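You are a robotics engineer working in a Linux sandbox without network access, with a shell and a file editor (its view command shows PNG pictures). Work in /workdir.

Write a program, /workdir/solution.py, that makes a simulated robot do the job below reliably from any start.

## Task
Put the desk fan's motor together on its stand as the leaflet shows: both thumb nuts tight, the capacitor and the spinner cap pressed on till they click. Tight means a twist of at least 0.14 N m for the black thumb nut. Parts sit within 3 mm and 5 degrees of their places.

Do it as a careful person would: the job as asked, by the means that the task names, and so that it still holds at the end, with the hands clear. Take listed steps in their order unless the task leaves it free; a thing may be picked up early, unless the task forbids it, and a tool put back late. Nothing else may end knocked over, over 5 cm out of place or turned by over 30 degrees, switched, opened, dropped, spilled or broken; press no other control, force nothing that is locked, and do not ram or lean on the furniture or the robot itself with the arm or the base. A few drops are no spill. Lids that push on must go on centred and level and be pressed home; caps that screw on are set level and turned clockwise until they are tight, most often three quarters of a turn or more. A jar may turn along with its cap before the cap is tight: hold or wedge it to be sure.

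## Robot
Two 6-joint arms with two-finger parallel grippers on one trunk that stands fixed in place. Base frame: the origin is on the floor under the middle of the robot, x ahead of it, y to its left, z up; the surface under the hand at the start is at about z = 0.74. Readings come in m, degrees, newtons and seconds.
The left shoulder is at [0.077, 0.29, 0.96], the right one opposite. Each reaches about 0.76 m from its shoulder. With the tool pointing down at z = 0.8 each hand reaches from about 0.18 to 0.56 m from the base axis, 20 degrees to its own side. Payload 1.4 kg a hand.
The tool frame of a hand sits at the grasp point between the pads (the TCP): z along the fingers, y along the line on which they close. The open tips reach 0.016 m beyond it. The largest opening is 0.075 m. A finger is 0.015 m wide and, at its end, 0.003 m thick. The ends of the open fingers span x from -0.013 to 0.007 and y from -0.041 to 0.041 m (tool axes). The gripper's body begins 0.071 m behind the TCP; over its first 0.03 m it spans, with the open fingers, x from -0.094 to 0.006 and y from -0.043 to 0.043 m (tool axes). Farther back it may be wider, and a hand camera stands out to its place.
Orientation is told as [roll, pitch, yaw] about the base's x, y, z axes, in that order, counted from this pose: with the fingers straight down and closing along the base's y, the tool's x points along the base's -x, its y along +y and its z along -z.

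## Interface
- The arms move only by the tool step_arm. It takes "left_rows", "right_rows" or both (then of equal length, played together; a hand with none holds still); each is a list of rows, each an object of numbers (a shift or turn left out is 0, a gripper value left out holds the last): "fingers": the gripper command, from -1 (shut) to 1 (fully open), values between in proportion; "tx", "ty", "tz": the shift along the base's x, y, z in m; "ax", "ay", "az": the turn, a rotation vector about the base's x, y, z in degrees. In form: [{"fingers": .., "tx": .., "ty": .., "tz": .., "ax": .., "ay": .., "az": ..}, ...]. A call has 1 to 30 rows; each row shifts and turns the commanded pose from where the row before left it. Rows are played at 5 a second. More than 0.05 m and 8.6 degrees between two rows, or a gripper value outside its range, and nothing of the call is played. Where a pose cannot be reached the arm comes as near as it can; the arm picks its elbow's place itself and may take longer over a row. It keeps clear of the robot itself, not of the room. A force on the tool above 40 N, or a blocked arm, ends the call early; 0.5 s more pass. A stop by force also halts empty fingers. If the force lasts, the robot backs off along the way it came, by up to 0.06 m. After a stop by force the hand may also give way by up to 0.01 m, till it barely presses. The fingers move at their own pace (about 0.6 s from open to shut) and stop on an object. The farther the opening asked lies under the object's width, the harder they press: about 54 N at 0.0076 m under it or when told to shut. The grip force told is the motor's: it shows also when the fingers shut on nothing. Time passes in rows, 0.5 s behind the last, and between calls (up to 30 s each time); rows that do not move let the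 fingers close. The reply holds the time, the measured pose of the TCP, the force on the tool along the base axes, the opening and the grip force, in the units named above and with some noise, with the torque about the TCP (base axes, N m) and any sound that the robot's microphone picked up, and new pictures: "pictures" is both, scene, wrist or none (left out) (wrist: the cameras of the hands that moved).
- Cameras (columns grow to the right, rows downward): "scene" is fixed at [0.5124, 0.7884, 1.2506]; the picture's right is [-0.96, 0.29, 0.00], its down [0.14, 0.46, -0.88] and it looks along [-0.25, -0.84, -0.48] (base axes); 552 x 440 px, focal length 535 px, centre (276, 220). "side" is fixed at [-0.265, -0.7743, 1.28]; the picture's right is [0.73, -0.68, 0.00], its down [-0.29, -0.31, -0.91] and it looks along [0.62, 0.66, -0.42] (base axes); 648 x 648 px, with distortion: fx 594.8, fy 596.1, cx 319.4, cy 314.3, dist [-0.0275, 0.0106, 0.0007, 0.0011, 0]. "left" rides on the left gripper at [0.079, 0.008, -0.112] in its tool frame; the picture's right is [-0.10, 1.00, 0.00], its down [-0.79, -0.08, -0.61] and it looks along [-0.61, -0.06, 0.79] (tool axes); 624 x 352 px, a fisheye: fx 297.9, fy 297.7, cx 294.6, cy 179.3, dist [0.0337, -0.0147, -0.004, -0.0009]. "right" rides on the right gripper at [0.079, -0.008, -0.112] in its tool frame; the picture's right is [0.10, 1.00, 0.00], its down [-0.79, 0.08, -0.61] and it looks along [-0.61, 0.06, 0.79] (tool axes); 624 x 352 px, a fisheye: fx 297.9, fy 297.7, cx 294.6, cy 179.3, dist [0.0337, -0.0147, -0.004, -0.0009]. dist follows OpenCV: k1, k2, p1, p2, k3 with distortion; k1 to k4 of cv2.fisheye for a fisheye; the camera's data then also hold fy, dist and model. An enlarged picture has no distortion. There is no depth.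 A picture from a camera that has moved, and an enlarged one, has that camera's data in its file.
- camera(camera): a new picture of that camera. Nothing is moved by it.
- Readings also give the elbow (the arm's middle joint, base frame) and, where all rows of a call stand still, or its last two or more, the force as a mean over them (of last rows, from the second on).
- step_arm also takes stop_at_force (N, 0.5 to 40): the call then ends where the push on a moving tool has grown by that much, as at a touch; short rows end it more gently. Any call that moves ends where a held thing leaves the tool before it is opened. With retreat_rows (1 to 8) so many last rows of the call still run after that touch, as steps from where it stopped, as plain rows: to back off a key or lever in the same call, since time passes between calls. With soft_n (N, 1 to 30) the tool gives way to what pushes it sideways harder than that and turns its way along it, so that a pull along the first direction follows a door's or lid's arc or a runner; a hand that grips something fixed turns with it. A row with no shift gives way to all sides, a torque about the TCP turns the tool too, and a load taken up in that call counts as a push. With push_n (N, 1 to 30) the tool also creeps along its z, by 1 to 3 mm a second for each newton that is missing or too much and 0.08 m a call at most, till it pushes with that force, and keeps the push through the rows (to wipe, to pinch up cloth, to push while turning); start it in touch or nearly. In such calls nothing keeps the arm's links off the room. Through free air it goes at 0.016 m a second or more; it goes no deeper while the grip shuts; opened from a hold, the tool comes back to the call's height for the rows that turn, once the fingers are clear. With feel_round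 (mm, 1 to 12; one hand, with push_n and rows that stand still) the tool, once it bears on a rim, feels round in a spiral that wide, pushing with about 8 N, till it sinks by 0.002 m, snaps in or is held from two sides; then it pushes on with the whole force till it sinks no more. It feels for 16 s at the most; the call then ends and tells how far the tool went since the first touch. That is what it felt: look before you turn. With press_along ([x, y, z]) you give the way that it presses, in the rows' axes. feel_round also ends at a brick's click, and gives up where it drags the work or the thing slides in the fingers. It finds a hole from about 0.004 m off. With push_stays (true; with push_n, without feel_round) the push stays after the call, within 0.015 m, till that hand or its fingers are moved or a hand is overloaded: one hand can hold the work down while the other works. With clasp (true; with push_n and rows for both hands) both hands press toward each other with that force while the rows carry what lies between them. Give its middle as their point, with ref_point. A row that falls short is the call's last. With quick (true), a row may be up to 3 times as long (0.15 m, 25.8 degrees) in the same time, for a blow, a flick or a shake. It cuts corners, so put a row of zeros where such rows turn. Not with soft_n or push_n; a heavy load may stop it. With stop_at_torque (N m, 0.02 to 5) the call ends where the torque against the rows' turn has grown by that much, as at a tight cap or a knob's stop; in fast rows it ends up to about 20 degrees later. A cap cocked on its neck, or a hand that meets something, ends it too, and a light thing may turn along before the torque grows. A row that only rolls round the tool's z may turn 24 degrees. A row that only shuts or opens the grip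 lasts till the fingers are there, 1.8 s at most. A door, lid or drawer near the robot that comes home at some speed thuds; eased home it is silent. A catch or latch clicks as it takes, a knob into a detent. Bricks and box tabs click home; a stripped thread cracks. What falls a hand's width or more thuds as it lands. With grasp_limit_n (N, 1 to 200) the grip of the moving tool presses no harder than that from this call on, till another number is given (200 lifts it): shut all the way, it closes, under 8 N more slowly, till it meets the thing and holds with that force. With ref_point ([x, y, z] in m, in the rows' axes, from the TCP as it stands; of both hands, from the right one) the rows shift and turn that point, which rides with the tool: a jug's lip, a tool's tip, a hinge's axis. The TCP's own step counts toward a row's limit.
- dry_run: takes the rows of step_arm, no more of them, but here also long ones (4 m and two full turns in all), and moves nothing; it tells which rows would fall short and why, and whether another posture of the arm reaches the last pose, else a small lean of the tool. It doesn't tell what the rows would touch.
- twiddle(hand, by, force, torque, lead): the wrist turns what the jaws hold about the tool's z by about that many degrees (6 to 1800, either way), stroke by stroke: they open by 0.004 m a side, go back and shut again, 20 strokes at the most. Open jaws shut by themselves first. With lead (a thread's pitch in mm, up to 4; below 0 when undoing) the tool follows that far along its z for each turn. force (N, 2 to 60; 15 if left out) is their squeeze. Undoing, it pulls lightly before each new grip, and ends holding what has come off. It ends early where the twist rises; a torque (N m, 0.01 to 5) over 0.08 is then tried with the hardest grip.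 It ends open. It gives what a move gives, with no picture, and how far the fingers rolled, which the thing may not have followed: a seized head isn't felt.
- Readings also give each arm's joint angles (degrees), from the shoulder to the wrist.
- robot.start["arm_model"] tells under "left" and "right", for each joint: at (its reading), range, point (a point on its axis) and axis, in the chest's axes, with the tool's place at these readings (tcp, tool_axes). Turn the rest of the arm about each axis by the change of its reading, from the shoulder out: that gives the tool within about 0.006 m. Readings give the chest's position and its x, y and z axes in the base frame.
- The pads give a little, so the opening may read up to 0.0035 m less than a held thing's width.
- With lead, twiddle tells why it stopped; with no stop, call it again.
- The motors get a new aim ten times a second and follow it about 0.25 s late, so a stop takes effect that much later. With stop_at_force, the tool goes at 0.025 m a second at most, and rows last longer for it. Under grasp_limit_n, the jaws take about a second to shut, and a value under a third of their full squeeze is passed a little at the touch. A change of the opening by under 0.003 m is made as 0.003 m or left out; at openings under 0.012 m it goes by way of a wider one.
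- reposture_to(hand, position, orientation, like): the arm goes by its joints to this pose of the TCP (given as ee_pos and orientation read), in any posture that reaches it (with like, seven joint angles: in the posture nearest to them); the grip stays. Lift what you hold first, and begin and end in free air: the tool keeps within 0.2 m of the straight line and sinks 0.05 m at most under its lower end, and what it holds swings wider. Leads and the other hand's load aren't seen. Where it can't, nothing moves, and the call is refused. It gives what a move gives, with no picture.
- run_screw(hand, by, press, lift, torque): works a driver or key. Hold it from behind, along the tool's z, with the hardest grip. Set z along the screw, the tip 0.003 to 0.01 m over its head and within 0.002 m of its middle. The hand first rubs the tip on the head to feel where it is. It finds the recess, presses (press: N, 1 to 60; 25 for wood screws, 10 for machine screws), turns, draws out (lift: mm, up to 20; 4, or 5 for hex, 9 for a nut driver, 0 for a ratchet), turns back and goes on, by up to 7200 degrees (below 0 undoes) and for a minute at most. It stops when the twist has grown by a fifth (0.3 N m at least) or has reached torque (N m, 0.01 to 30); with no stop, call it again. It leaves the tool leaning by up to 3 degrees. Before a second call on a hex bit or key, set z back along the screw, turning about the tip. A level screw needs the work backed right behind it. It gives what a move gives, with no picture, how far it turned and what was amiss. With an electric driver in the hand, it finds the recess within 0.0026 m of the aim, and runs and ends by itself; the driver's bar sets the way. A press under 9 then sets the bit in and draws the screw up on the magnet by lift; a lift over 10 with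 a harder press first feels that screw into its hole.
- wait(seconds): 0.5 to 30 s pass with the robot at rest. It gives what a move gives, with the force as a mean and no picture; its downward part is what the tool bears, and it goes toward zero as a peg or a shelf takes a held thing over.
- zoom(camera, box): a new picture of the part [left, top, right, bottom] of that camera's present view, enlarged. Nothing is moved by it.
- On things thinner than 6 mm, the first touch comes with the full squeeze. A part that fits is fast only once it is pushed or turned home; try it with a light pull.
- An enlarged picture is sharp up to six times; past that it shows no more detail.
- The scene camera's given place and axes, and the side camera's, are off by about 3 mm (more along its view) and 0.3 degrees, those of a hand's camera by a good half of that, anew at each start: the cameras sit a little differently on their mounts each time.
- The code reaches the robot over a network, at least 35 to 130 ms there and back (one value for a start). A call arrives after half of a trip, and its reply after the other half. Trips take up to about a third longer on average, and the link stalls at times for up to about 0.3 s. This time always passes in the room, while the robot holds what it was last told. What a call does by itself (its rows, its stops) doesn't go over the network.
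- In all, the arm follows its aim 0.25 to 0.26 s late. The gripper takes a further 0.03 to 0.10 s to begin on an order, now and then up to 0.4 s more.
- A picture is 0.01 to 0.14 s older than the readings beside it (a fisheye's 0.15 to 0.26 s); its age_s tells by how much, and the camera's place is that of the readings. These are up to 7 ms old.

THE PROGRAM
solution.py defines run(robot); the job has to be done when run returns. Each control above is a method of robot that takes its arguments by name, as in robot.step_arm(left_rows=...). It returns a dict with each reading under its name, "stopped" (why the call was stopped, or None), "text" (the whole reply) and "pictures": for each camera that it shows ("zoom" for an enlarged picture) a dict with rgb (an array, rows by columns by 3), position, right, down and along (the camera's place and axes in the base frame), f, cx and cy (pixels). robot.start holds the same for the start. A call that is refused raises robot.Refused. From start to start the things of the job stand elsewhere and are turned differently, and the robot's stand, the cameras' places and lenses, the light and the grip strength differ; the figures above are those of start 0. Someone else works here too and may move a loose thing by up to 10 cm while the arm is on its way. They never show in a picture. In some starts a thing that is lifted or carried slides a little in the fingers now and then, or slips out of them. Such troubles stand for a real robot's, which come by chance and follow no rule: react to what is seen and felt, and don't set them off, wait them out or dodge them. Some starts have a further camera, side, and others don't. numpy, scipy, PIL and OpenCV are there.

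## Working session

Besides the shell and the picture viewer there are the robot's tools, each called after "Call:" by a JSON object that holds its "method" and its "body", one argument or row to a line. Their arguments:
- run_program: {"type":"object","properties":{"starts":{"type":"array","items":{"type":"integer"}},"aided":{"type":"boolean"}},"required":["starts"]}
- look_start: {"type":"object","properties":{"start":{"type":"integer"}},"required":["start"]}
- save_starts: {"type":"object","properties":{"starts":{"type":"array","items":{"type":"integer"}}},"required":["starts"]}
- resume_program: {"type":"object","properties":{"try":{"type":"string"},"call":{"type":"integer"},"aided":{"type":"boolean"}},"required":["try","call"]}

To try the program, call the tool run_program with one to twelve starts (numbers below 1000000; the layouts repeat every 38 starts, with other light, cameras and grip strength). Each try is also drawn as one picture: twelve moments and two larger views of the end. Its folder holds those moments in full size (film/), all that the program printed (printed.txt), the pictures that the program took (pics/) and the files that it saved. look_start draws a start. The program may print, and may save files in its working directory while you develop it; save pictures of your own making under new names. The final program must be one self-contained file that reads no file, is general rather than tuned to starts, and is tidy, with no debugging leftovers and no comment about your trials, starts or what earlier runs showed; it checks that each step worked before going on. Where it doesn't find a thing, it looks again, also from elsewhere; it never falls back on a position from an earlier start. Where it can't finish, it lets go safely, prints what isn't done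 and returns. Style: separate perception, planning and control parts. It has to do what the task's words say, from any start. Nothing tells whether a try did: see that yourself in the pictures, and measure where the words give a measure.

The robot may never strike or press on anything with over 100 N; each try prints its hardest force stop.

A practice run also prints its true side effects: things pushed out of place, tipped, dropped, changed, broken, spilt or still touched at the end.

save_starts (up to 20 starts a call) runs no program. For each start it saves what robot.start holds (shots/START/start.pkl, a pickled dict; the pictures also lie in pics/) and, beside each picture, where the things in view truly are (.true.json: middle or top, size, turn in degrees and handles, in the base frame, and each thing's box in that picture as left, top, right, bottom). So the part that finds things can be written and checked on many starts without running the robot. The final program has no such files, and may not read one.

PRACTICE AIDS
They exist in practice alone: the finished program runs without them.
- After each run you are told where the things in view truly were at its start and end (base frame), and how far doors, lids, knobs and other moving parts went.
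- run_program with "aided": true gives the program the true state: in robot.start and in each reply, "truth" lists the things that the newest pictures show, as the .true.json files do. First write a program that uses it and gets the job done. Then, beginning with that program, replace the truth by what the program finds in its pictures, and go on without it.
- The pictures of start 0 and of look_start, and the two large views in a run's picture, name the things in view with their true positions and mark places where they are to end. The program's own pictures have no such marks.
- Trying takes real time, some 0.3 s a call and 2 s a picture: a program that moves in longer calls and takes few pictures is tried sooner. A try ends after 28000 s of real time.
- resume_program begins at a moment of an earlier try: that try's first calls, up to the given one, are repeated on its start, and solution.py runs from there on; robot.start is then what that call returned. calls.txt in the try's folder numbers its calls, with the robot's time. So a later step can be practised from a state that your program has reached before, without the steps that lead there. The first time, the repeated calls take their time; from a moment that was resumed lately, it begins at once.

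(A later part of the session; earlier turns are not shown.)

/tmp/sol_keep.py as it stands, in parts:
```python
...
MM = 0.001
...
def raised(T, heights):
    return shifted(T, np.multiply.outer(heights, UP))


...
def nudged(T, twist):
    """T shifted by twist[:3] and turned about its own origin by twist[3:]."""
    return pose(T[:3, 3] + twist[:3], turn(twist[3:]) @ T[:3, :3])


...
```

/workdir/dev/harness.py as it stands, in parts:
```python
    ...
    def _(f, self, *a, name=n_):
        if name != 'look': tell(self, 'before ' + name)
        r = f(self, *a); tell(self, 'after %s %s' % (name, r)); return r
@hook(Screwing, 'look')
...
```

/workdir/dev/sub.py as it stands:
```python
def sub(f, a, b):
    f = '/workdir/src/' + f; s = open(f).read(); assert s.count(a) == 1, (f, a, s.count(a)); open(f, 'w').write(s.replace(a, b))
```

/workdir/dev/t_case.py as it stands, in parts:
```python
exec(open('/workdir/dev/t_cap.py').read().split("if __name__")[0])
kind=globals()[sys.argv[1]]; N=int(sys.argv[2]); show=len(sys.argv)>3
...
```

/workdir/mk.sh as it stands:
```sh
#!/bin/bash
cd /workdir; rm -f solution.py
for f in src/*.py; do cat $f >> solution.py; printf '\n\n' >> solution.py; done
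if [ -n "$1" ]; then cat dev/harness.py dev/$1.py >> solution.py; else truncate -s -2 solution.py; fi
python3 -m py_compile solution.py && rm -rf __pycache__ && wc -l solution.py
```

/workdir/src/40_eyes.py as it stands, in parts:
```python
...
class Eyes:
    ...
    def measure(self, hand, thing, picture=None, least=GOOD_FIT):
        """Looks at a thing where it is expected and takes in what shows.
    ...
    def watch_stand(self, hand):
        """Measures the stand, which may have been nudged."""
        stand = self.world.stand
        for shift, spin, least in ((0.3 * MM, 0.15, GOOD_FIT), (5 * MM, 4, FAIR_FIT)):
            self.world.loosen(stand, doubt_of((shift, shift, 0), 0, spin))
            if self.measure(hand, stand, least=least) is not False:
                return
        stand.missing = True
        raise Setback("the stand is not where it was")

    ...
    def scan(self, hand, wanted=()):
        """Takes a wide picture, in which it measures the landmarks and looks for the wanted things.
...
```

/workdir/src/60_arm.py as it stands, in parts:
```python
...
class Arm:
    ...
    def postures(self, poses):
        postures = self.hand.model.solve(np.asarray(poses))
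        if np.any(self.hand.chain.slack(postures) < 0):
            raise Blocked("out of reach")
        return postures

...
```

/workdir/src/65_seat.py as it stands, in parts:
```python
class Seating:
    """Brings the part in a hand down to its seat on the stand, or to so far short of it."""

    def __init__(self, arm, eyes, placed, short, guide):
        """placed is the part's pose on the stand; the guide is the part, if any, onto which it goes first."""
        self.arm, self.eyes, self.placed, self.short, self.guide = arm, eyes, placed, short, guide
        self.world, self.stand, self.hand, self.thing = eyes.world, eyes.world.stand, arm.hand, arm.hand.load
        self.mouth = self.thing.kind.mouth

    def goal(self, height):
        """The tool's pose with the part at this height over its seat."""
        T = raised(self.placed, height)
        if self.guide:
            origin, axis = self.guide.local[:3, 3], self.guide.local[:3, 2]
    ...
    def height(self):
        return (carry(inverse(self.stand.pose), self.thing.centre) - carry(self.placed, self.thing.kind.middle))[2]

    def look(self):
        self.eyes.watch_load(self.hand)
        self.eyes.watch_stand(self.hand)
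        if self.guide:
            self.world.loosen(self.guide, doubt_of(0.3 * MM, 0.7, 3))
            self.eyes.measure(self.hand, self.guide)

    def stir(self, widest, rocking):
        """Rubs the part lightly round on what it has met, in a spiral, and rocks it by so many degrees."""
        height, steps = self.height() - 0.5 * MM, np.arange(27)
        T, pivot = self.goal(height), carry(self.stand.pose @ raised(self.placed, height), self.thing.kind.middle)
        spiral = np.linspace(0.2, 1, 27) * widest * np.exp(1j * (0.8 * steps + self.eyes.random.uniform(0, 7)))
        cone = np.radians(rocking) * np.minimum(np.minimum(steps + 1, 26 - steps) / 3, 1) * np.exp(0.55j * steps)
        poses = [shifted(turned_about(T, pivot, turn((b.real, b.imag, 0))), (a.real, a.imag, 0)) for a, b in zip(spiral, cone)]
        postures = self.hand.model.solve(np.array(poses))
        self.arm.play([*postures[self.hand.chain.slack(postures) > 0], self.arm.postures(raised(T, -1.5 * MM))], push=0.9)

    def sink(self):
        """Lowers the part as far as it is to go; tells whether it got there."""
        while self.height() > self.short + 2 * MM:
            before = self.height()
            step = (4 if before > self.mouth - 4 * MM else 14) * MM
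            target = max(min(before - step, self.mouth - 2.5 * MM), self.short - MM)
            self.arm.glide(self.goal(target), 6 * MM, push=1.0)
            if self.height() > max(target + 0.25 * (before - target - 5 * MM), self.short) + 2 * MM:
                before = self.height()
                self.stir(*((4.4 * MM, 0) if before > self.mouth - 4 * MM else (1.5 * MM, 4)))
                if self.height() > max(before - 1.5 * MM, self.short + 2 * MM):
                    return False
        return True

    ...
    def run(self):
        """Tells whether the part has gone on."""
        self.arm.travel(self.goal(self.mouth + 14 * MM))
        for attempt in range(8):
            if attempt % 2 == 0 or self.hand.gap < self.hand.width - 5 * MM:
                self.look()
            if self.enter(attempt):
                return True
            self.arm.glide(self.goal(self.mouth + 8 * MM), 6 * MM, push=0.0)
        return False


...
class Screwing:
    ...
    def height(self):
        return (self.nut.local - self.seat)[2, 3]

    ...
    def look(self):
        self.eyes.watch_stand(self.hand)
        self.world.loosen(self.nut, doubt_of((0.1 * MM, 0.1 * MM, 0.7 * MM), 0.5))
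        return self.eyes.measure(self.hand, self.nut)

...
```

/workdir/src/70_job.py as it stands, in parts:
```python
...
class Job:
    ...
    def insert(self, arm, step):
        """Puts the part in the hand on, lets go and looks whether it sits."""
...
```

```bash
cd /workdir/dev && cat > /tmp/e4.py <<'EOF'
import sys; sys.path.insert(0,'/workdir/dev')
from sub import sub
sub('40_eyes.py', '''        """Measures the stand, which may have been nudged."""''', '''        """Measures the stand, which may have been nudged; where it is hidden, the boards tell where the hand is."""''')
sub('40_eyes.py', """            if self.measure(hand, stand, least=least) is not False:
                return
""", """            seen = self.measure(hand, stand, least=least)
            if seen is None:
                self.scan(hand)
            if seen is not False:
                return
""")
sub('65_seat.py', '''    """Brings the part in a hand down to its seat on the stand, or to so far short of it."""
''', '''    """Brings the part in a hand down to its seat on the stand, or to so far short of it."""

    STIRS_ON_THE_MOUTH = ((4.4 * MM, 0, 0.9), (5 * MM, 3, 1.5))
    STIRS_FARTHER_IN = ((1.5 * MM, 4, 0.9), (4 * MM, 1, 1.2))
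''')
sub('65_seat.py', '''    def stir(self, widest, rocking):
        """Rubs the part lightly round on what it has met, in a spiral, and rocks it by so many degrees."""
''', '''    def stir(self, widest, rocking, push):
        """Rubs the part round on what it has met, in a spiral, and rocks it by so many degrees. Tells whether it sank."""
''')
sub('65_seat.py', """self.arm.postures(raised(T, -1.5 * MM))], push=0.9)
""", """self.arm.postures(raised(T, -1.5 * MM))], push=push)
        return self.height() < max(height - MM, self.short + 2 * MM)
""")
sub('65_seat.py', """                before = self.height()
                self.stir(*((4.4 * MM, 0) if before > self.mouth - 4 * MM else (1.5 * MM, 4)))
                if self.height() > max(before - 1.5 * MM, self.short + 2 * MM):
                    return False
""", """                stirs = self.STIRS_ON_THE_MOUTH if self.height() > self.mouth - 4 * MM else self.STIRS_FARTHER_IN
                if not any(self.stir(*stir) for stir in stirs):
                    return False
""")
sub('65_seat.py', """        for attempt in range(8):
            if attempt % 2 == 0 or self.hand.gap < self.hand.width - 5 * MM:
                self.look()
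""", """        for attempt in range(6):
            self.look()
""")
EOF
python3 /tmp/e4.py; sed -i "s/r = f(self, \*a); tell(self, 'after %s %s' % (name, r)); return r/r = f(self, *a); tell(self, 'after %s %s %s' % (name, r, a if name == 'stir' else '')); return r/" harness.py; export OMP_NUM_THREADS=1; nproc; time python3 t_plan2.py
```

```text
1
 0 drag 58mm 0d l5 site 4>0.2| bush:S2 stat:S1 roto:S0 coll:U8S1 shel:U3S0 nut:S0a120/0 nut:S0a135/0 capa:S1 blad:S1 cap:S4
 1 drag 114mm -0d l5 site 10>0.1| bush:S2 stat:S0 roto:S0 coll:U8S1 shel:S3 nut:S0a135/0 nut:S0a68/24 capa:S1 blad:S1 cap:L5U7S0
 2 drag 141mm -15d l5 site 27>0.3| bush:S2 stat:S0 roto:S0 coll:S1 shel:S1 nut:S1a82/0 nut:S0a128/0 capa:U7S1 blad:S1 cap:S0
 3 drag 133mm 15d l10 site 69>7.3| bush:S4 stat:S1 roto:S2 coll:S1 shel:S2 nut:S0a105/0 nut:S0a90/0 capa:U7S1 blad:S2 cap:S1
 4 drag 125mm -15d l25 site 77>7.7| bush:S2 stat:S1 roto:S2 coll:S1 shel:S1 nut:S0a98/12 nut:U7S0a112/24 capa:U9S1 blad:S2 cap:U6S0
 5 drag 99mm 0d l5 site 9>0.2| bush:U9S2 stat:S0 roto:S0 coll:S1 shel:S3 nut:S2a135/0 nut:S0a68/24 capa:U7S0 blad:S1 cap:S0
 6 drag 52mm 0d l5 site 3>0.1| bush:L3U9S2 stat:S0 roto:S0 coll:S1 shel:S3 nut:S0a135/0 nut:S0a128/0 capa:U7S1 blad:S1 cap:S0
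 7 drag 103mm 45d l0 site 60>7.3| bush:S2 stat:S1 roto:S2 coll:S4 shel:S3 nut:S0a105/0 nut:S0a82/0 capa:L3U9S1 blad:S2 cap:S0
 8 drag 131mm -15d l5 site 33>0.6| bush:S2 stat:S0 roto:S0 coll:S1 shel:S3 nut:U10S0a52/24 nut:S0a135/0 capa:U7S1 blad:S1 cap:U3S0
 9 drag 176mm 60d l15 site 64>0.9| bush:S2 stat:S0 roto:S0 coll:S1 shel:S1 nut:S1a98/0 nut:S0a90/0 capa:U7S0 blad:S1 cap:S1
10 drag 128mm 15d l5 site 49>0.8| bush:S2 stat:S0 roto:S0 coll:S1 shel:S1 nut:S1a105/0 nut:S0a90/0 capa:L3U8S1 blad:S1 cap:S0
11 drag 133mm -75d l10 site 54>0.8| bush:S3 stat:S0 roto:S0 coll:S1 shel:S1 nut:S0a90/0 nut:S0a98/0 capa:U8S1 blad:S1 cap:S0
12 drag 80mm -30d l5 site 19>0.7| bush:S2 stat:S0 roto:S0 coll:S1 shel:S0 nut:S2a98/24 nut:S3a128/0 capa:U7S1 blad:S1 cap:S0
13 drag 135mm 30d l25 site 79>9.1| bush:S4 stat:S1 roto:S2 coll:S3 shel:S3 nut:S0a98/12 nut:S0a128/24 capa:U8S1 blad:S2 cap:S0
14 drag 114mm 0d l5 site 32>0.4| bush:S2 stat:S0 roto:S0 coll:S1 shel:S0 nut:S0a135/0 nut:S0a128/0 capa:U7S1 blad:S1 cap:S1
15 drag 197mm 0d l5 site 66>0.1| bush:U10S2 stat:S0 roto:S0 coll:S1 shel:S0 nut:S1a128/0 nut:S0a142/24 capa:U7S0 blad:S1 cap:S1
16 drag 151mm -15d l5 site 64>2.3| bush:S4 stat:S0 roto:S0 coll:S3 shel:S1 nut:S1a142/24 nut:S1a112/0 capa:L2U10S1 blad:S1 cap:S1
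17 drag 124mm 0d l5 site 14>0.1| bush:S2 stat:S0 roto:S0 coll:S1 shel:S1 nut:S1a112/0 nut:S0a128/0 capa:L1U8S1 blad:S1 cap:S0
18 drag 130mm 15d l10 site 48>1.7| bush:L5U11S2 stat:S0 roto:S0 coll:S1 shel:S1 nut:S1a98/0 nut:S0a90/0 capa:U8S1 blad:S1 cap:S0
19 drag 115mm 30d l5 site 31>0.8| bush:U11S2 stat:S0 roto:S0 coll:S1 shel:S1 nut:S0a128/0 nut:S0a98/12 capa:U7S1 blad:S1 cap:S0
20 drag 99mm -45d l5 site 24>0.8| bush:L3U9S2 stat:S0 roto:S0 coll:S1 shel:S3 nut:S0a142/24 nut:U4S0a128/0 capa:L3U7S1 blad:S1 cap:S1
21 drag 126mm -30d l25 site 83>6.8| bush:FAIL stat:S1 roto:S2 coll:S3 shel:S2 nut:S0a142/24 nut:U11S1a98/12 capa:U8S1 blad:S1 cap:S1
22 drag 149mm 0d l25 site 97>8.2| bush:S6 stat:S1 roto:S2 coll:S2 shel:S3 nut:S0a98/12 nut:S0a128/24 capa:U8S1 blad:S2 cap:S0
23 drag 169mm -30d l30 site 122>6.8| bush:S5 stat:S1 roto:S2 coll:S1 shel:S1 nut:S0a128/24 nut:S1a98/12 capa:U12S1 blad:S1 cap:S1
24 drag 147mm 15d l10 site 40>0.2| bush:S2 stat:S1 roto:S0 coll:S1 shel:S0 nut:S1a128/0 nut:S0a112/0 capa:U11S1 blad:S1 cap:S0
25 drag 102mm 15d l5 site 9>0.2| bush:S2 stat:S0 roto:S0 coll:S1 shel:S1 nut:S0a105/0 nut:S0a98/0 capa:U7S0 blad:S1 cap:S0
26 drag 142mm 0d l5 site 24>0.0| bush:S2 stat:S0 roto:S0 coll:S1 shel:S1 nut:S0a120/0 nut:S0a135/0 capa:U9S1 blad:S1 cap:S2
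27 drag 176mm 30d l5 site 49>0.7| bush:S2 stat:S0 roto:S0 coll:U10S1 shel:S1 nut:S1a112/0 nut:S0a142/24 capa:U8S1 blad:S1 cap:S0
28 drag 127mm -45d l20 site 102>16.6| bush:S4 stat:S0 roto:S2 coll:U12S1 shel:S1 nut:S1a60/0 nut:S0a60/0 capa:L4U10S1 blad:S1 cap:S1
29 drag 164mm -45d l15 site 84>8.1| bush:S2 stat:S1 roto:S2 coll:U11S1 shel:S1 nut:S0a105/12 nut:S0a120/24 capa:L4U9S1 blad:S2 cap:S0
30 drag 128mm -15d l5 site 32>1.9| bush:S2 stat:S1 roto:S0 coll:S1 shel:S1 nut:S1a142/24 nut:S0a128/0 capa:S1 blad:S1 cap:S0
31 drag 99mm 15d l5 site 12>0.4| bush:S2 stat:S0 roto:S0 coll:S1 shel:S1 nut:S0a120/0 nut:S0a128/24 capa:U7S0 blad:S1 cap:S0
32 drag 162mm -15d l10 site 70>0.5| bush:S2 stat:S0 roto:S0 coll:S1 shel:S1 nut:S1a98/12 nut:S0a105/0 capa:U13S0 blad:S1 cap:S0
33 drag 178mm 30d l20 site 91>3.2| bush:S2 stat:S0 roto:S1 coll:S1 shel:S1 nut:S0a98/0 nut:S0a98/0 capa:U8S1 blad:S1 cap:S0
34 drag 74mm 0d l5 site 23>0.2| bush:S2 stat:S0 roto:S0 coll:S1 shel:S1 nut:S3a135/0 nut:S0a112/0 capa:S1 blad:S1 cap:L9U10S0
35 drag 119mm 15d l5 site 20>0.4| bush:S2 stat:S1 roto:S0 coll:S1 shel:S1 nut:S0a135/0 nut:S0a128/0 capa:S6 blad:S1 cap:S1
36 drag 167mm 75d l25 site 73>1.2| bush:S2 stat:S0 roto:S0 coll:S1 shel:S1 nut:S0a135/0 nut:S0a98/0 capa:S1 blad:S1 cap:S0
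37 drag 154mm 75d l15 site 59>0.7| bush:S2 stat:S1 roto:S0 coll:S1 shel:S1 nut:S0a105/12 nut:U10S0a98/0 capa:U8S1 blad:S1 cap:S0
real	3m41.642s
user	7m0.458s
sys	0m3.981s
```

```bash
cd /workdir && ./mk.sh full
```

```text
2685 solution.py
```

Call:
{"method": "run_program", "body": {
  "starts": [388,403,408,380,381,382,383,387,389,391,409,416]
}}

```text
start 388: the program ran to its end; ended at 1452 s after 816 calls; force stops 0; side effects: none; picture: runs/038_start388/film.png
truly, at the start (base frame, m): blue motor stand middle [0.33, -0.15, 0.783], turned 149.0 degrees; bronze bush middle [0.471, 0.14, 0.756], turned -76.0 degrees; wound stator middle [0.406, -0.301, 0.765], turned -97.0 degrees; rotor with its shaft middle [0.461, 0.182, 0.804], turned -89.0 degrees; red fibre collar middle [0.376, 0.114, 0.753], turned -141.0 degrees; front motor shell middle [0.22, -0.373, 0.755], turned 93.0 degrees; teal fan blade middle [0.414, -0.443, 0.761], turned 84.0 degrees; black thumb nut middle [0.311, 0.265, 0.749], turned -8.0 degrees; black thumb nut middle [0.331, 0.145, 0.754], turned -89.0 degrees; yellow run capacitor middle [0.284, 0.177, 0.755], turned -20.0 degrees; white spinner cap middle [0.218, 0.247, 0.754], turned 132.0 degrees; large fan parts board middle [0.374, -0.376, 0.744], turned -88.0 degrees; small fan parts board middle [0.366, 0.181, 0.752], turned -89.0 degrees; fan motor leaflet middle [0.648, -0.187, 0.873], turned -90.0 degrees; brass thumb nut middle [0.492, -0.324, 1.374], turned -90.0 degrees
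truly, at the end (base frame, m): blue motor stand middle [0.305, -0.023, 0.783], turned 136.0 degrees; bronze bush middle [0.315, -0.031, 0.766], turned -89.0 degrees; wound stator middle [0.315, -0.032, 0.786], turned -44.0 degrees; rotor with its shaft middle [0.315, -0.031, 0.814], turned -121.0 degrees; red fibre collar middle [0.315, -0.031, 0.8], turned -138.0 degrees; front motor shell middle [0.315, -0.032, 0.805], turned 46.0 degrees; teal fan blade middle [0.307, -0.026, 0.843], turned -178.0 degrees; black thumb nut middle [0.278, -0.032, 0.817], turned 169.0 degrees; black thumb nut middle [0.35, -0.031, 0.817], turned -150.0 degrees; yellow run capacitor middle [0.271, 0.011, 0.767], turned -44.0 degrees; white spinner cap middle [0.315, -0.031, 0.866], turned 132.0 degrees; large fan parts board middle [0.374, -0.376, 0.744], turned -88.0 degrees; small fan parts board middle [0.369, 0.179, 0.752], turned -89.0 degrees; mug middle [0.02, -0.76, 0.847], turned 110.0 degrees
truly, parts that move: light switch rocker turns from -7 (shut) to 7 (open) degrees: 7 at the start, 7 to 7 on the way, 7 at the end
The motor is put together.
calls 816 sim 1451.5 real 3724 cpu 330

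start 403: the program ran to its end; ended at 1189 s after 655 calls; force stops 0; side effects: none; picture: runs/038_start403/film.png
truly, at the start (base frame, m): blue motor stand middle [0.582, -0.006, 0.783], turned 106.0 degrees; bronze bush middle [0.655, 0.352, 0.748], turned -117.0 degrees; wound stator middle [0.475, -0.142, 0.763], turned -80.0 degrees; rotor with its shaft middle [0.605, 0.275, 0.804], turned -90.0 degrees; red fibre collar middle [0.551, 0.227, 0.753], turned 26.0 degrees; front motor shell middle [0.338, -0.299, 0.755], turned 1.0 degrees; teal fan blade middle [0.48, -0.287, 0.761], turned -91.0 degrees; black thumb nut middle [0.348, 0.358, 0.746], turned 66.0 degrees; black thumb nut middle [0.472, 0.269, 0.754], turned 132.0 degrees; yellow run capacitor middle [0.381, 0.264, 0.755], turned 180.0 degrees; white spinner cap middle [0.397, 0.305, 0.758], turned 20.0 degrees; mug middle [0.17, -0.66, 0.847], turned 110.0 degrees; large fan parts board middle [0.487, -0.25, 0.744], turned -91.0 degrees; insulating tape middle [-0.03, -0.62, 0.809], turned 90.0 degrees; small fan parts board middle [0.51, 0.275, 0.752], turned -90.0 degrees; green water bowl middle [0.08, -0.78, 0.828], turned 90.0 degrees
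truly, at the end (base frame, m): blue motor stand middle [0.383, -0.004, 0.783], turned 90.0 degrees; bronze bush middle [0.383, -0.016, 0.766], turned -152.0 degrees; wound stator middle [0.382, -0.018, 0.786], turned -180.0 degrees; rotor with its shaft middle [0.383, -0.016, 0.814], turned -83.0 degrees; red fibre collar middle [0.383, -0.016, 0.8], turned 46.0 degrees; front motor shell middle [0.383, -0.016, 0.805], turned 0.0 degrees; teal fan blade middle [0.382, -0.026, 0.843], turned -64.0 degrees; black thumb nut middle [0.408, -0.042, 0.817], turned -24.0 degrees; black thumb nut middle [0.357, 0.008, 0.817], turned 39.0 degrees; yellow run capacitor middle [0.382, 0.044, 0.766], turned 90.0 degrees; white spinner cap middle [0.383, -0.016, 0.866], turned -3.0 degrees; mug middle [0.17, -0.66, 0.847], turned 110.0 degrees; small fan parts board middle [0.512, 0.275, 0.752], turned -90.0 degrees; insulating tape middle [-0.03, -0.62, 0.809], turned 90.0 degrees; large fan parts board middle [0.487, -0.25, 0.744], turned -91.0 degrees; green water bowl middle [0.08, -0.78, 0.828], turned 90.0 degrees
The motor is put together.
calls 655 sim 1189.4 real 3178 cpu 337

start 408: the program ran to its end; ended at 1698 s after 1017 calls; force stops 0; side effects: none; picture: runs/038_start408/film.png
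truly, at the start (base frame, m): blue motor stand middle [0.559, -0.078, 0.783], turned -90.0 degrees; bronze bush middle [0.623, 0.24, 0.756], turned 80.0 degrees; wound stator middle [0.426, -0.31, 0.765], turned -92.0 degrees; rotor with its shaft middle [0.605, 0.175, 0.804], turned -90.0 degrees; red fibre collar middle [0.55, 0.089, 0.746], turned -4.0 degrees; front motor shell middle [0.435, -0.461, 0.755], turned -98.0 degrees; teal fan blade middle [0.569, -0.372, 0.761], turned -92.0 degrees; black thumb nut middle [0.447, 0.255, 0.746], turned 28.0 degrees; black thumb nut middle [0.397, 0.111, 0.754], turned 42.0 degrees; yellow run capacitor middle [0.46, 0.108, 0.755], turned -90.0 degrees; white spinner cap middle [0.406, 0.232, 0.758], turned -91.0 degrees; large fan parts board middle [0.525, -0.362, 0.744], turned -92.0 degrees; small fan parts board middle [0.51, 0.175, 0.752], turned -90.0 degrees
truly, at the end (base frame, m): blue motor stand middle [0.46, -0.016, 0.783], turned -135.0 degrees; bronze bush middle [0.47, -0.007, 0.766], turned 73.0 degrees; wound stator middle [0.469, -0.007, 0.786], turned 45.0 degrees; rotor with its shaft middle [0.469, -0.007, 0.814], turned -113.0 degrees; red fibre collar middle [0.47, -0.007, 0.8], turned 166.0 degrees; front motor shell middle [0.469, -0.007, 0.805], turned 45.0 degrees; teal fan blade middle [0.468, -0.016, 0.843], turned -68.0 degrees; black thumb nut middle [0.469, 0.029, 0.817], turned -74.0 degrees; black thumb nut middle [0.469, -0.044, 0.817], turned -162.0 degrees; yellow run capacitor middle [0.427, -0.05, 0.767], turned 46.0 degrees; white spinner cap middle [0.469, -0.007, 0.866], turned -1.0 degrees; large fan parts board middle [0.525, -0.362, 0.744], turned -92.0 degrees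; mug middle [0.17, -0.76, 0.847], turned 110.0 degrees; small fan parts board middle [0.511, 0.175, 0.752], turned -90.0 degrees; insulating tape middle [-0.03, -0.72, 0.809], turned 90.0 degrees
truly, parts that move: light switch rocker turns from -7 (shut) to 7 (open) degrees: 7 at the start, 7 to 7 on the way, 7 at the end
The motor is put together.
calls 1017 sim 1697.6 real 4464 cpu 382

start 380: the program ran to its end; ended at 1273 s after 634 calls; force stops 0; side effects: none; picture: runs/038_start380/film.png
truly, at the start (base frame, m): blue motor stand middle [0.4, -0.017, 0.783], turned 69.0 degrees; bronze bush middle [0.361, 0.157, 0.756], turned 90.0 degrees; wound stator middle [0.252, -0.223, 0.763], turned 100.0 degrees; rotor with its shaft middle [0.455, 0.225, 0.804], turned -90.0 degrees; red fibre collar middle [0.433, 0.322, 0.746], turned -2.0 degrees; front motor shell middle [0.2, -0.393, 0.755], turned -174.0 degrees; teal fan blade middle [0.427, -0.38, 0.761], turned 163.0 degrees; black thumb nut middle [0.373, 0.288, 0.754], turned 81.0 degrees; black thumb nut middle [0.325, 0.189, 0.754], turned -90.0 degrees; yellow run capacitor middle [0.26, 0.189, 0.76], turned -90.0 degrees; white spinner cap middle [0.224, 0.306, 0.754], turned 163.0 degrees; small fan parts board middle [0.36, 0.225, 0.752], turned -90.0 degrees; large fan parts board middle [0.365, -0.339, 0.744], turned -94.0 degrees; fan motor leaflet middle [0.651, -0.118, 0.873], turned -91.0 degrees; red t-shirt middle [0.641, 0.239, 0.772], its own corners (two of the hem, then the upper outer ends) [[0.637, 0.318, 0.741], [0.645, 0.246, 0.741], [0.543, 0.19, 0.741], [0.718, 0.294, 0.741]], the middle of its top edge [0.619, 0.155, 0.745], 20% lying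 open; steel test chassis middle [0.53, 0.1, 1.391], turned -90.0 degrees
truly, at the end (base frame, m): blue motor stand middle [0.386, -0.005, 0.783], turned 67.0 degrees; bronze bush middle [0.381, -0.016, 0.766], turned 51.0 degrees; wound stator middle [0.38, -0.016, 0.786], turned -113.0 degrees; rotor with its shaft middle [0.381, -0.016, 0.814], turned -128.0 degrees; front motor shell middle [0.38, -0.016, 0.805], turned -23.0 degrees; teal fan blade middle [0.381, -0.026, 0.843], turned -56.0 degrees; black thumb nut middle [0.367, 0.017, 0.817], turned -23.0 degrees; black thumb nut middle [0.394, -0.049, 0.817], turned -131.0 degrees; yellow run capacitor middle [0.405, 0.04, 0.766], turned -114.0 degrees; white spinner cap middle [0.38, -0.016, 0.866], turned 82.0 degrees; large fan parts board middle [0.365, -0.339, 0.744], turned -94.0 degrees; small fan parts board middle [0.359, 0.225, 0.752], turned -90.0 degrees; mug middle [0.02, -0.71, 0.847], turned 110.0 degrees
truly, parts that move: light switch rocker turns from -7 (shut) to 7 (open) degrees: 7 at the start, 7 to 7 on the way, 7 at the end
Setback: no clear way
Setback: no clear way
Setback: the stand is not where it was
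The motor is put together.
calls 634 sim 1272.8 real 3330 cpu 363

start 381: the program ran to its end; ended at 1464 s after 858 calls; force stops 0; side effects: none; picture: runs/038_start381/film.png
truly, at the start (base frame, m): blue motor stand middle [0.416, 0.084, 0.783], turned -57.0 degrees; bronze bush middle [0.504, 0.263, 0.756], turned 151.0 degrees; wound stator middle [0.348, -0.124, 0.763], turned -172.0 degrees; rotor with its shaft middle [0.476, 0.329, 0.804], turned -87.0 degrees; red fibre collar middle [0.472, 0.408, 0.746], turned -177.0 degrees; front motor shell middle [0.217, -0.286, 0.756], turned -113.0 degrees; teal fan blade middle [0.41, -0.279, 0.761], turned 8.0 degrees; black thumb nut middle [0.372, 0.392, 0.754], turned 28.0 degrees; black thumb nut middle [0.296, 0.317, 0.754], turned 108.0 degrees; yellow run capacitor middle [0.283, 0.284, 0.76], turned -87.0 degrees; white spinner cap middle [0.261, 0.425, 0.751], turned 88.0 degrees; small fan parts board middle [0.381, 0.325, 0.752], turned -87.0 degrees; large fan parts board middle [0.358, -0.235, 0.744], turned -90.0 degrees; fan motor leaflet middle [0.636, 0.003, 0.873], turned -92.0 degrees; red t-shirt middle [0.641, 0.339, 0.772], its own corners (two of the hem, then the upper outer ends) [[0.637, 0.418, 0.741], [0.645, 0.346, 0.741], [0.543, 0.29, 0.741], [0.718, 0.394, 0.741]], the middle of its top edge [0.619, 0.255, 0.745], 20% lying open; steel test chassis middle [0.53, 0.2, 1.391], turned -90.0 degrees
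truly, at the end (base frame, m): blue motor stand middle [0.321, 0.036, 0.783], turned -56.0 degrees; bronze bush middle [0.314, 0.046, 0.766], turned -168.0 degrees; wound stator middle [0.314, 0.047, 0.786], turned 124.0 degrees; rotor with its shaft middle [0.314, 0.046, 0.814], turned -137.0 degrees; red fibre collar middle [0.314, 0.046, 0.8], turned -34.0 degrees; front motor shell middle [0.314, 0.046, 0.805], turned -146.0 degrees; teal fan blade middle [0.321, 0.053, 0.843], turned 74.0 degrees; black thumb nut middle [0.35, 0.04, 0.817], turned -66.0 degrees; black thumb nut middle [0.279, 0.053, 0.817], turned 4.0 degrees; yellow run capacitor middle [0.348, -0.003, 0.766], turned -56.0 degrees; white spinner cap middle [0.314, 0.046, 0.866], turned -160.0 degrees; small fan parts board middle [0.381, 0.325, 0.752], turned -87.0 degrees; large fan parts board middle [0.358, -0.235, 0.744], turned -90.0 degrees; mug middle [0.02, -0.61, 0.847], turned 110.0 degrees; red t-shirt middle [0.641, 0.339, 0.772], its own corners (two of the hem, then the upper outer ends) [[0.637, 0.418, 0.741], [0.645, 0.346, 0.741], [0.543, 0.29, 0.741], [0.718, 0.394, 0.741]], the middle of its top edge [0.619, 0.255, 0.745], 20% lying open
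The motor is put together.
calls 858 sim 1464.3 real 3878 cpu 348

start 382: the program ran to its end; ended at 1143 s after 579 calls; force stops 0; side effects: none; picture: runs/038_start382/film.png
truly, at the start (base frame, m): blue motor stand middle [0.442, -0.073, 0.783], turned 125.0 degrees; bronze bush middle [0.446, 0.213, 0.756], turned 88.0 degrees; wound stator middle [0.316, -0.265, 0.765], turned -88.0 degrees; rotor with its shaft middle [0.505, 0.225, 0.804], turned -90.0 degrees; red fibre collar middle [0.438, 0.163, 0.753], turned -170.0 degrees; front motor shell middle [0.295, -0.396, 0.756], turned -78.0 degrees; teal fan blade middle [0.472, -0.421, 0.759], turned -23.0 degrees; black thumb nut middle [0.282, 0.303, 0.748], turned -152.0 degrees; black thumb nut middle [0.352, 0.183, 0.754], turned -1.0 degrees; yellow run capacitor middle [0.299, 0.203, 0.755], turned -20.0 degrees; white spinner cap middle [0.288, 0.257, 0.758], turned -15.0 degrees; small fan parts board middle [0.41, 0.225, 0.752], turned -90.0 degrees; large fan parts board middle [0.418, -0.311, 0.744], turned -88.0 degrees; fan motor leaflet middle [0.694, -0.101, 0.873], turned -92.0 degrees
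truly, at the end (base frame, m): blue motor stand middle [0.336, 0.013, 0.783], turned 109.0 degrees; bronze bush middle [0.339, 0.001, 0.766], turned 78.0 degrees; wound stator middle [0.341, 0.001, 0.786], turned -71.0 degrees; rotor with its shaft middle [0.34, 0.002, 0.814], turned -134.0 degrees; red fibre collar middle [0.339, 0.001, 0.8], turned 172.0 degrees; front motor shell middle [0.34, 0.001, 0.805], turned -71.0 degrees; teal fan blade middle [0.348, 0.007, 0.843], turned 65.0 degrees; black thumb nut middle [0.307, 0.017, 0.817], turned 36.0 degrees; black thumb nut middle [0.372, -0.014, 0.817], turned -95.0 degrees; yellow run capacitor middle [0.32, 0.058, 0.766], turned 108.0 degrees; white spinner cap middle [0.34, 0.002, 0.866], turned -50.0 degrees; large fan parts board middle [0.418, -0.311, 0.744], turned -88.0 degrees; small fan parts board middle [0.411, 0.225, 0.752], turned -90.0 degrees; mug middle [0.07, -0.71, 0.847], turned 110.0 degrees
truly, parts that move: light switch rocker turns from -7 (shut) to 7 (open) degrees: 7 at the start, 7 to 7 on the way, 7 at the end
Setback: the arm was stopped
The motor is put together.
calls 579 sim 1142.6 real 2915 cpu 327

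start 383: the program ran to its end; ended at 1415 s after 768 calls; force stops 0; side effects: none; picture: runs/038_start383/film.png
truly, at the start (base frame, m): blue motor stand middle [0.548, 0.124, 0.783], turned -10.0 degrees; bronze bush middle [0.611, 0.285, 0.756], turned 28.0 degrees; wound stator middle [0.394, -0.124, 0.765], turned 171.0 degrees; rotor with its shaft middle [0.605, 0.325, 0.804], turned -90.0 degrees; red fibre collar middle [0.506, 0.3, 0.753], turned -7.0 degrees; front motor shell middle [0.423, -0.291, 0.758], turned 11.0 degrees; teal fan blade middle [0.555, -0.209, 0.761], turned -87.0 degrees; black thumb nut middle [0.382, 0.369, 0.754], turned 105.0 degrees; black thumb nut middle [0.439, 0.266, 0.754], turned -79.0 degrees; yellow run capacitor middle [0.389, 0.27, 0.755], turned -162.0 degrees; white spinner cap middle [0.485, 0.407, 0.754], turned -128.0 degrees; small fan parts board middle [0.51, 0.325, 0.752], turned -90.0 degrees; large fan parts board middle [0.51, -0.203, 0.744], turned -87.0 degrees
truly, at the end (base frame, m): blue motor stand middle [0.434, 0.057, 0.783], turned 6.0 degrees; bronze bush middle [0.421, 0.056, 0.766], turned -142.0 degrees; wound stator middle [0.421, 0.055, 0.786], turned -174.0 degrees; rotor with its shaft middle [0.422, 0.056, 0.814], turned -123.0 degrees; red fibre collar middle [0.422, 0.056, 0.8], turned -90.0 degrees; front motor shell middle [0.422, 0.056, 0.805], turned 7.0 degrees; teal fan blade middle [0.422, 0.046, 0.843], turned -58.0 degrees; black thumb nut middle [0.399, 0.028, 0.817], turned 7.0 degrees; black thumb nut middle [0.444, 0.084, 0.817], turned -154.0 degrees; yellow run capacitor middle [0.481, 0.062, 0.766], turned -173.0 degrees; white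 spinner cap middle [0.422, 0.056, 0.866], turned 112.0 degrees; mug middle [0.17, -0.61, 0.847], turned 110.0 degrees; small fan parts board middle [0.512, 0.325, 0.752], turned -90.0 degrees; insulating tape middle [-0.03, -0.57, 0.809], turned 90.0 degrees; green water bowl middle [0.08, -0.73, 0.828], turned 90.0 degrees; large fan parts board middle [0.51, -0.203, 0.744], turned -87.0 degrees
Setback: the spinner cap cannot go on as it is held
The motor is put together.
calls 768 sim 1414.8 real 3591 cpu 346

start 387: the program ran to its end; ended at 1370 s after 771 calls; force stops 0; side effects: none; picture: runs/038_start387/film.png
truly, at the start (base frame, m): blue motor stand middle [0.532, 0.054, 0.783], turned -45.0 degrees; bronze bush middle [0.537, 0.323, 0.756], turned -111.0 degrees; wound stator middle [0.411, -0.139, 0.765], turned -112.0 degrees; rotor with its shaft middle [0.605, 0.325, 0.804], turned -90.0 degrees; red fibre collar middle [0.653, 0.257, 0.745], turned -46.0 degrees; front motor shell middle [0.371, -0.324, 0.755], turned 134.0 degrees; teal fan blade middle [0.564, -0.307, 0.761], turned 41.0 degrees; black thumb nut middle [0.42, 0.355, 0.754], turned 3.0 degrees; black thumb nut middle [0.47, 0.329, 0.754], turned -131.0 degrees; yellow run capacitor middle [0.441, 0.25, 0.754], turned -90.0 degrees; white spinner cap middle [0.381, 0.354, 0.758], turned 87.0 degrees; small fan parts board middle [0.51, 0.325, 0.752], turned -90.0 degrees; large fan parts board middle [0.51, -0.235, 0.744], turned -91.0 degrees
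truly, at the end (base frame, m): blue motor stand middle [0.427, 0.039, 0.783], turned -88.0 degrees; bronze bush middle [0.426, 0.052, 0.766], turned -94.0 degrees; wound stator middle [0.427, 0.052, 0.786], turned -88.0 degrees; rotor with its shaft middle [0.425, 0.052, 0.814], turned -125.0 degrees; red fibre collar middle [0.425, 0.052, 0.8], turned -40.0 degrees; front motor shell middle [0.426, 0.052, 0.805], turned 92.0 degrees; teal fan blade middle [0.434, 0.056, 0.843], turned 59.0 degrees; black thumb nut middle [0.4, 0.076, 0.817], turned -93.0 degrees; black thumb nut middle [0.453, 0.027, 0.817], turned 91.0 degrees; yellow run capacitor middle [0.429, -0.008, 0.766], turned 92.0 degrees; white spinner cap middle [0.425, 0.052, 0.866], turned 37.0 degrees; mug middle [0.17, -0.61, 0.847], turned 110.0 degrees; small fan parts board middle [0.509, 0.325, 0.752], turned -90.0 degrees; insulating tape middle [-0.03, -0.57, 0.809], turned 90.0 degrees; green water bowl middle [0.08, -0.73, 0.828], turned 90.0 degrees; large fan parts board middle [0.51, -0.235, 0.744], turned -91.0 degrees
truly, parts that move: light switch rocker turns from -7 (shut) to 7 (open) degrees: 7 at the start, 7 to 7 on the way, 7 at the end
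The motor is put together.
calls 771 sim 1370.2 real 3553 cpu 362

start 389: the program ran to its end; ended at 1368 s after 733 calls; force stops 0; side effects: none; picture: runs/038_start389/film.png
truly, at the start (base frame, m): blue motor stand middle [0.52, 0.064, 0.783], turned -152.0 degrees; bronze bush middle [0.486, 0.269, 0.756], turned -3.0 degrees; wound stator middle [0.468, -0.173, 0.765], turned -180.0 degrees; rotor with its shaft middle [0.555, 0.325, 0.804], turned -90.0 degrees; red fibre collar middle [0.571, 0.275, 0.753], turned -110.0 degrees; front motor shell middle [0.321, -0.339, 0.755], turned 125.0 degrees; teal fan blade middle [0.54, -0.308, 0.761], turned 8.0 degrees; black thumb nut middle [0.316, 0.347, 0.748], turned 51.0 degrees; black thumb nut middle [0.399, 0.324, 0.754], turned 140.0 degrees; yellow run capacitor middle [0.426, 0.262, 0.755], turned -101.0 degrees; white spinner cap middle [0.367, 0.407, 0.754], turned -177.0 degrees; large fan parts board middle [0.458, -0.223, 0.744], turned -87.0 degrees; small fan parts board middle [0.46, 0.325, 0.752], turned -90.0 degrees
truly, at the end (base frame, m): blue motor stand middle [0.376, -0.009, 0.783], turned -106.0 degrees; bronze bush middle [0.38, 0.003, 0.766], turned 13.0 degrees; wound stator middle [0.38, 0.003, 0.786], turned -107.0 degrees; rotor with its shaft middle [0.38, 0.003, 0.814], turned -73.0 degrees; red fibre collar middle [0.38, 0.003, 0.8], turned 139.0 degrees; front motor shell middle [0.38, 0.003, 0.805], turned -106.0 degrees; teal fan blade middle [0.388, 0.009, 0.843], turned 68.0 degrees; black thumb nut middle [0.363, 0.035, 0.817], turned 46.0 degrees; black thumb nut middle [0.397, -0.028, 0.817], turned 34.0 degrees; yellow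 run capacitor middle [0.363, -0.055, 0.766], turned -106.0 degrees; white spinner cap middle [0.38, 0.003, 0.866], turned 57.0 degrees; mug middle [0.12, -0.61, 0.847], turned 110.0 degrees; small fan parts board middle [0.46, 0.324, 0.752], turned -90.0 degrees; large fan parts board middle [0.458, -0.223, 0.744], turned -87.0 degrees; green water bowl middle [0.03, -0.73, 0.828], turned 90.0 degrees
The motor is put together.
calls 733 sim 1368.0 real 3554 cpu 368

start 391: the program ran to its end; ended at 1263 s after 732 calls; force stops 0; side effects: none; picture: runs/038_start391/film.png
truly, at the start (base frame, m): blue motor stand middle [0.491, -0.002, 0.783], turned 166.0 degrees; bronze bush middle [0.604, 0.304, 0.748], turned -164.0 degrees; wound stator middle [0.535, -0.238, 0.765], turned 51.0 degrees; rotor with its shaft middle [0.555, 0.225, 0.804], turned -90.0 degrees; red fibre collar middle [0.315, 0.146, 0.745], turned 40.0 degrees; front motor shell middle [0.335, -0.385, 0.758], turned -87.0 degrees; teal fan blade middle [0.518, -0.389, 0.761], turned 99.0 degrees; black thumb nut middle [0.41, 0.293, 0.754], turned 12.0 degrees; black thumb nut middle [0.43, 0.22, 0.754], turned 83.0 degrees; yellow run capacitor middle [0.376, 0.181, 0.755], turned 16.0 degrees; white spinner cap middle [0.328, 0.263, 0.758], turned -169.0 degrees; small fan parts board middle [0.46, 0.225, 0.752], turned -90.0 degrees; large fan parts board middle [0.459, -0.322, 0.744], turned -97.0 degrees
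truly, at the end (base frame, m): blue motor stand middle [0.363, 0.002, 0.783], turned 93.0 degrees; bronze bush middle [0.363, -0.011, 0.766], turned 162.0 degrees; wound stator middle [0.363, -0.011, 0.786], turned 92.0 degrees; rotor with its shaft middle [0.363, -0.01, 0.814], turned -120.0 degrees; red fibre collar middle [0.363, -0.01, 0.8], turned -15.0 degrees; front motor shell middle [0.362, -0.011, 0.805], turned 3.0 degrees; teal fan blade middle [0.354, -0.005, 0.843], turned 179.0 degrees; black thumb nut middle [0.39, -0.035, 0.817], turned -61.0 degrees; black thumb nut middle [0.337, 0.013, 0.817], turned 15.0 degrees; yellow run capacitor middle [0.361, 0.05, 0.767], turned 92.0 degrees; white spinner cap middle [0.363, -0.01, 0.866], turned 155.0 degrees; large fan parts board middle [0.459, -0.322, 0.744], turned -97.0 degrees; mug middle [0.12, -0.71, 0.847], turned 110.0 degrees; small fan parts board middle [0.458, 0.222, 0.752], turned -89.0 degrees
truly, parts that move: light switch rocker turns from -7 (shut) to 7 (open) degrees: 7 at the start, 7 to 7 on the way, 7 at the end
The motor is put together.
calls 732 sim 1263.0 real 3383 cpu 305

start 409: the program ran to its end; ended at 1370 s after 669 calls; force stops 0; side effects: none; picture: runs/038_start409/film.png
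truly, at the start (base frame, m): blue motor stand middle [0.543, -0.081, 0.783], turned -46.0 degrees; bronze bush middle [0.537, 0.283, 0.756], turned 39.0 degrees; wound stator middle [0.429, -0.285, 0.765], turned -83.0 degrees; rotor with its shaft middle [0.605, 0.225, 0.804], turned -90.0 degrees; red fibre collar middle [0.557, 0.137, 0.746], turned -177.0 degrees; front motor shell middle [0.4, -0.443, 0.755], turned 128.0 degrees; teal fan blade middle [0.567, -0.286, 0.761], turned -6.0 degrees; black thumb nut middle [0.358, 0.262, 0.746], turned -170.0 degrees; black thumb nut middle [0.475, 0.189, 0.754], turned -90.0 degrees; yellow run capacitor middle [0.36, 0.152, 0.747], turned 122.0 degrees; white spinner cap middle [0.488, 0.246, 0.758], turned 62.0 degrees; large fan parts board middle [0.508, -0.323, 0.744], turned -85.0 degrees; small fan parts board middle [0.51, 0.225, 0.752], turned -90.0 degrees
truly, at the end (base frame, m): blue motor stand middle [0.43, 0.035, 0.783], turned -90.0 degrees; bronze bush middle [0.43, 0.048, 0.766], turned 18.0 degrees; wound stator middle [0.429, 0.047, 0.786], turned -90.0 degrees; rotor with its shaft middle [0.431, 0.047, 0.814], turned -117.0 degrees; red fibre collar middle [0.43, 0.047, 0.8], turned -24.0 degrees; front motor shell middle [0.43, 0.047, 0.805], turned 180.0 degrees; teal fan blade middle [0.439, 0.042, 0.843], turned 6.0 degrees; black thumb nut middle [0.405, 0.073, 0.817], turned 113.0 degrees; black thumb nut middle [0.455, 0.022, 0.817], turned 170.0 degrees; yellow run capacitor middle [0.43, -0.012, 0.767], turned 90.0 degrees; white spinner cap middle [0.43, 0.047, 0.866], turned 32.0 degrees; mug middle [0.17, -0.71, 0.847], turned 110.0 degrees; large fan parts board middle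 [0.508, -0.323, 0.744], turned -85.0 degrees; small fan parts board middle [0.512, 0.225, 0.752], turned -90.0 degrees; insulating tape middle [-0.03, -0.67, 0.809], turned 90.0 degrees
Setback: the arm was stopped
Setback: the stand is not where it was
Setback: the stand is not where it was
Setback: the stand is not where it was
The motor is put together.
calls 669 sim 1370.2 real 3578 cpu 440

start 416: the program ran to its end; ended at 1330 s after 703 calls; force stops 0; side effects: none; picture: runs/038_start416/film.png
truly, at the start (base frame, m): blue motor stand middle [0.525, 0.009, 0.783], turned -163.0 degrees; bronze bush middle [0.347, 0.195, 0.748], turned -27.0 degrees; wound stator middle [0.368, -0.155, 0.762], turned 161.0 degrees; rotor with its shaft middle [0.555, 0.275, 0.804], turned -90.0 degrees; red fibre collar middle [0.541, 0.211, 0.753], turned -36.0 degrees; front motor shell middle [0.343, -0.385, 0.755], turned 62.0 degrees; teal fan blade middle [0.52, -0.271, 0.761], turned 106.0 degrees; black thumb nut middle [0.455, 0.338, 0.754], turned 12.0 degrees; black thumb nut middle [0.428, 0.214, 0.754], turned 111.0 degrees; yellow run capacitor middle [0.36, 0.239, 0.76], turned -90.0 degrees; white spinner cap middle [0.379, 0.295, 0.758], turned 11.0 degrees; large fan parts board middle [0.46, -0.27, 0.744], turned -90.0 degrees; small fan parts board middle [0.46, 0.275, 0.752], turned -90.0 degrees
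truly, at the end (base frame, m): blue motor stand middle [0.362, 0.021, 0.783], turned -91.0 degrees; bronze bush middle [0.362, 0.034, 0.766], turned -50.0 degrees; wound stator middle [0.361, 0.033, 0.786], turned 179.0 degrees; rotor with its shaft middle [0.362, 0.034, 0.814], turned -49.0 degrees; red fibre collar middle [0.362, 0.034, 0.8], turned -72.0 degrees; front motor shell middle [0.362, 0.034, 0.805], turned -1.0 degrees; teal fan blade middle [0.352, 0.035, 0.843], turned -155.0 degrees; black thumb nut middle [0.387, 0.008, 0.817], turned -83.0 degrees; black thumb nut middle [0.337, 0.06, 0.817], turned 38.0 degrees; yellow run capacitor middle [0.361, -0.026, 0.767], turned -91.0 degrees; white spinner cap middle [0.362, 0.034, 0.866], turned -30.0 degrees; mug middle [0.12, -0.66, 0.847], turned 110.0 degrees; large fan parts board middle [0.46, -0.27, 0.744], turned -90.0 degrees; small fan parts board middle [0.46, 0.275, 0.752], turned -90.0 degrees; green water bowl middle [0.03, -0.78, 0.828], turned 90.0 degrees
Setback: the collar is not where it was
The motor is put together.
calls 703 sim 1329.5 real 3486 cpu 391
```

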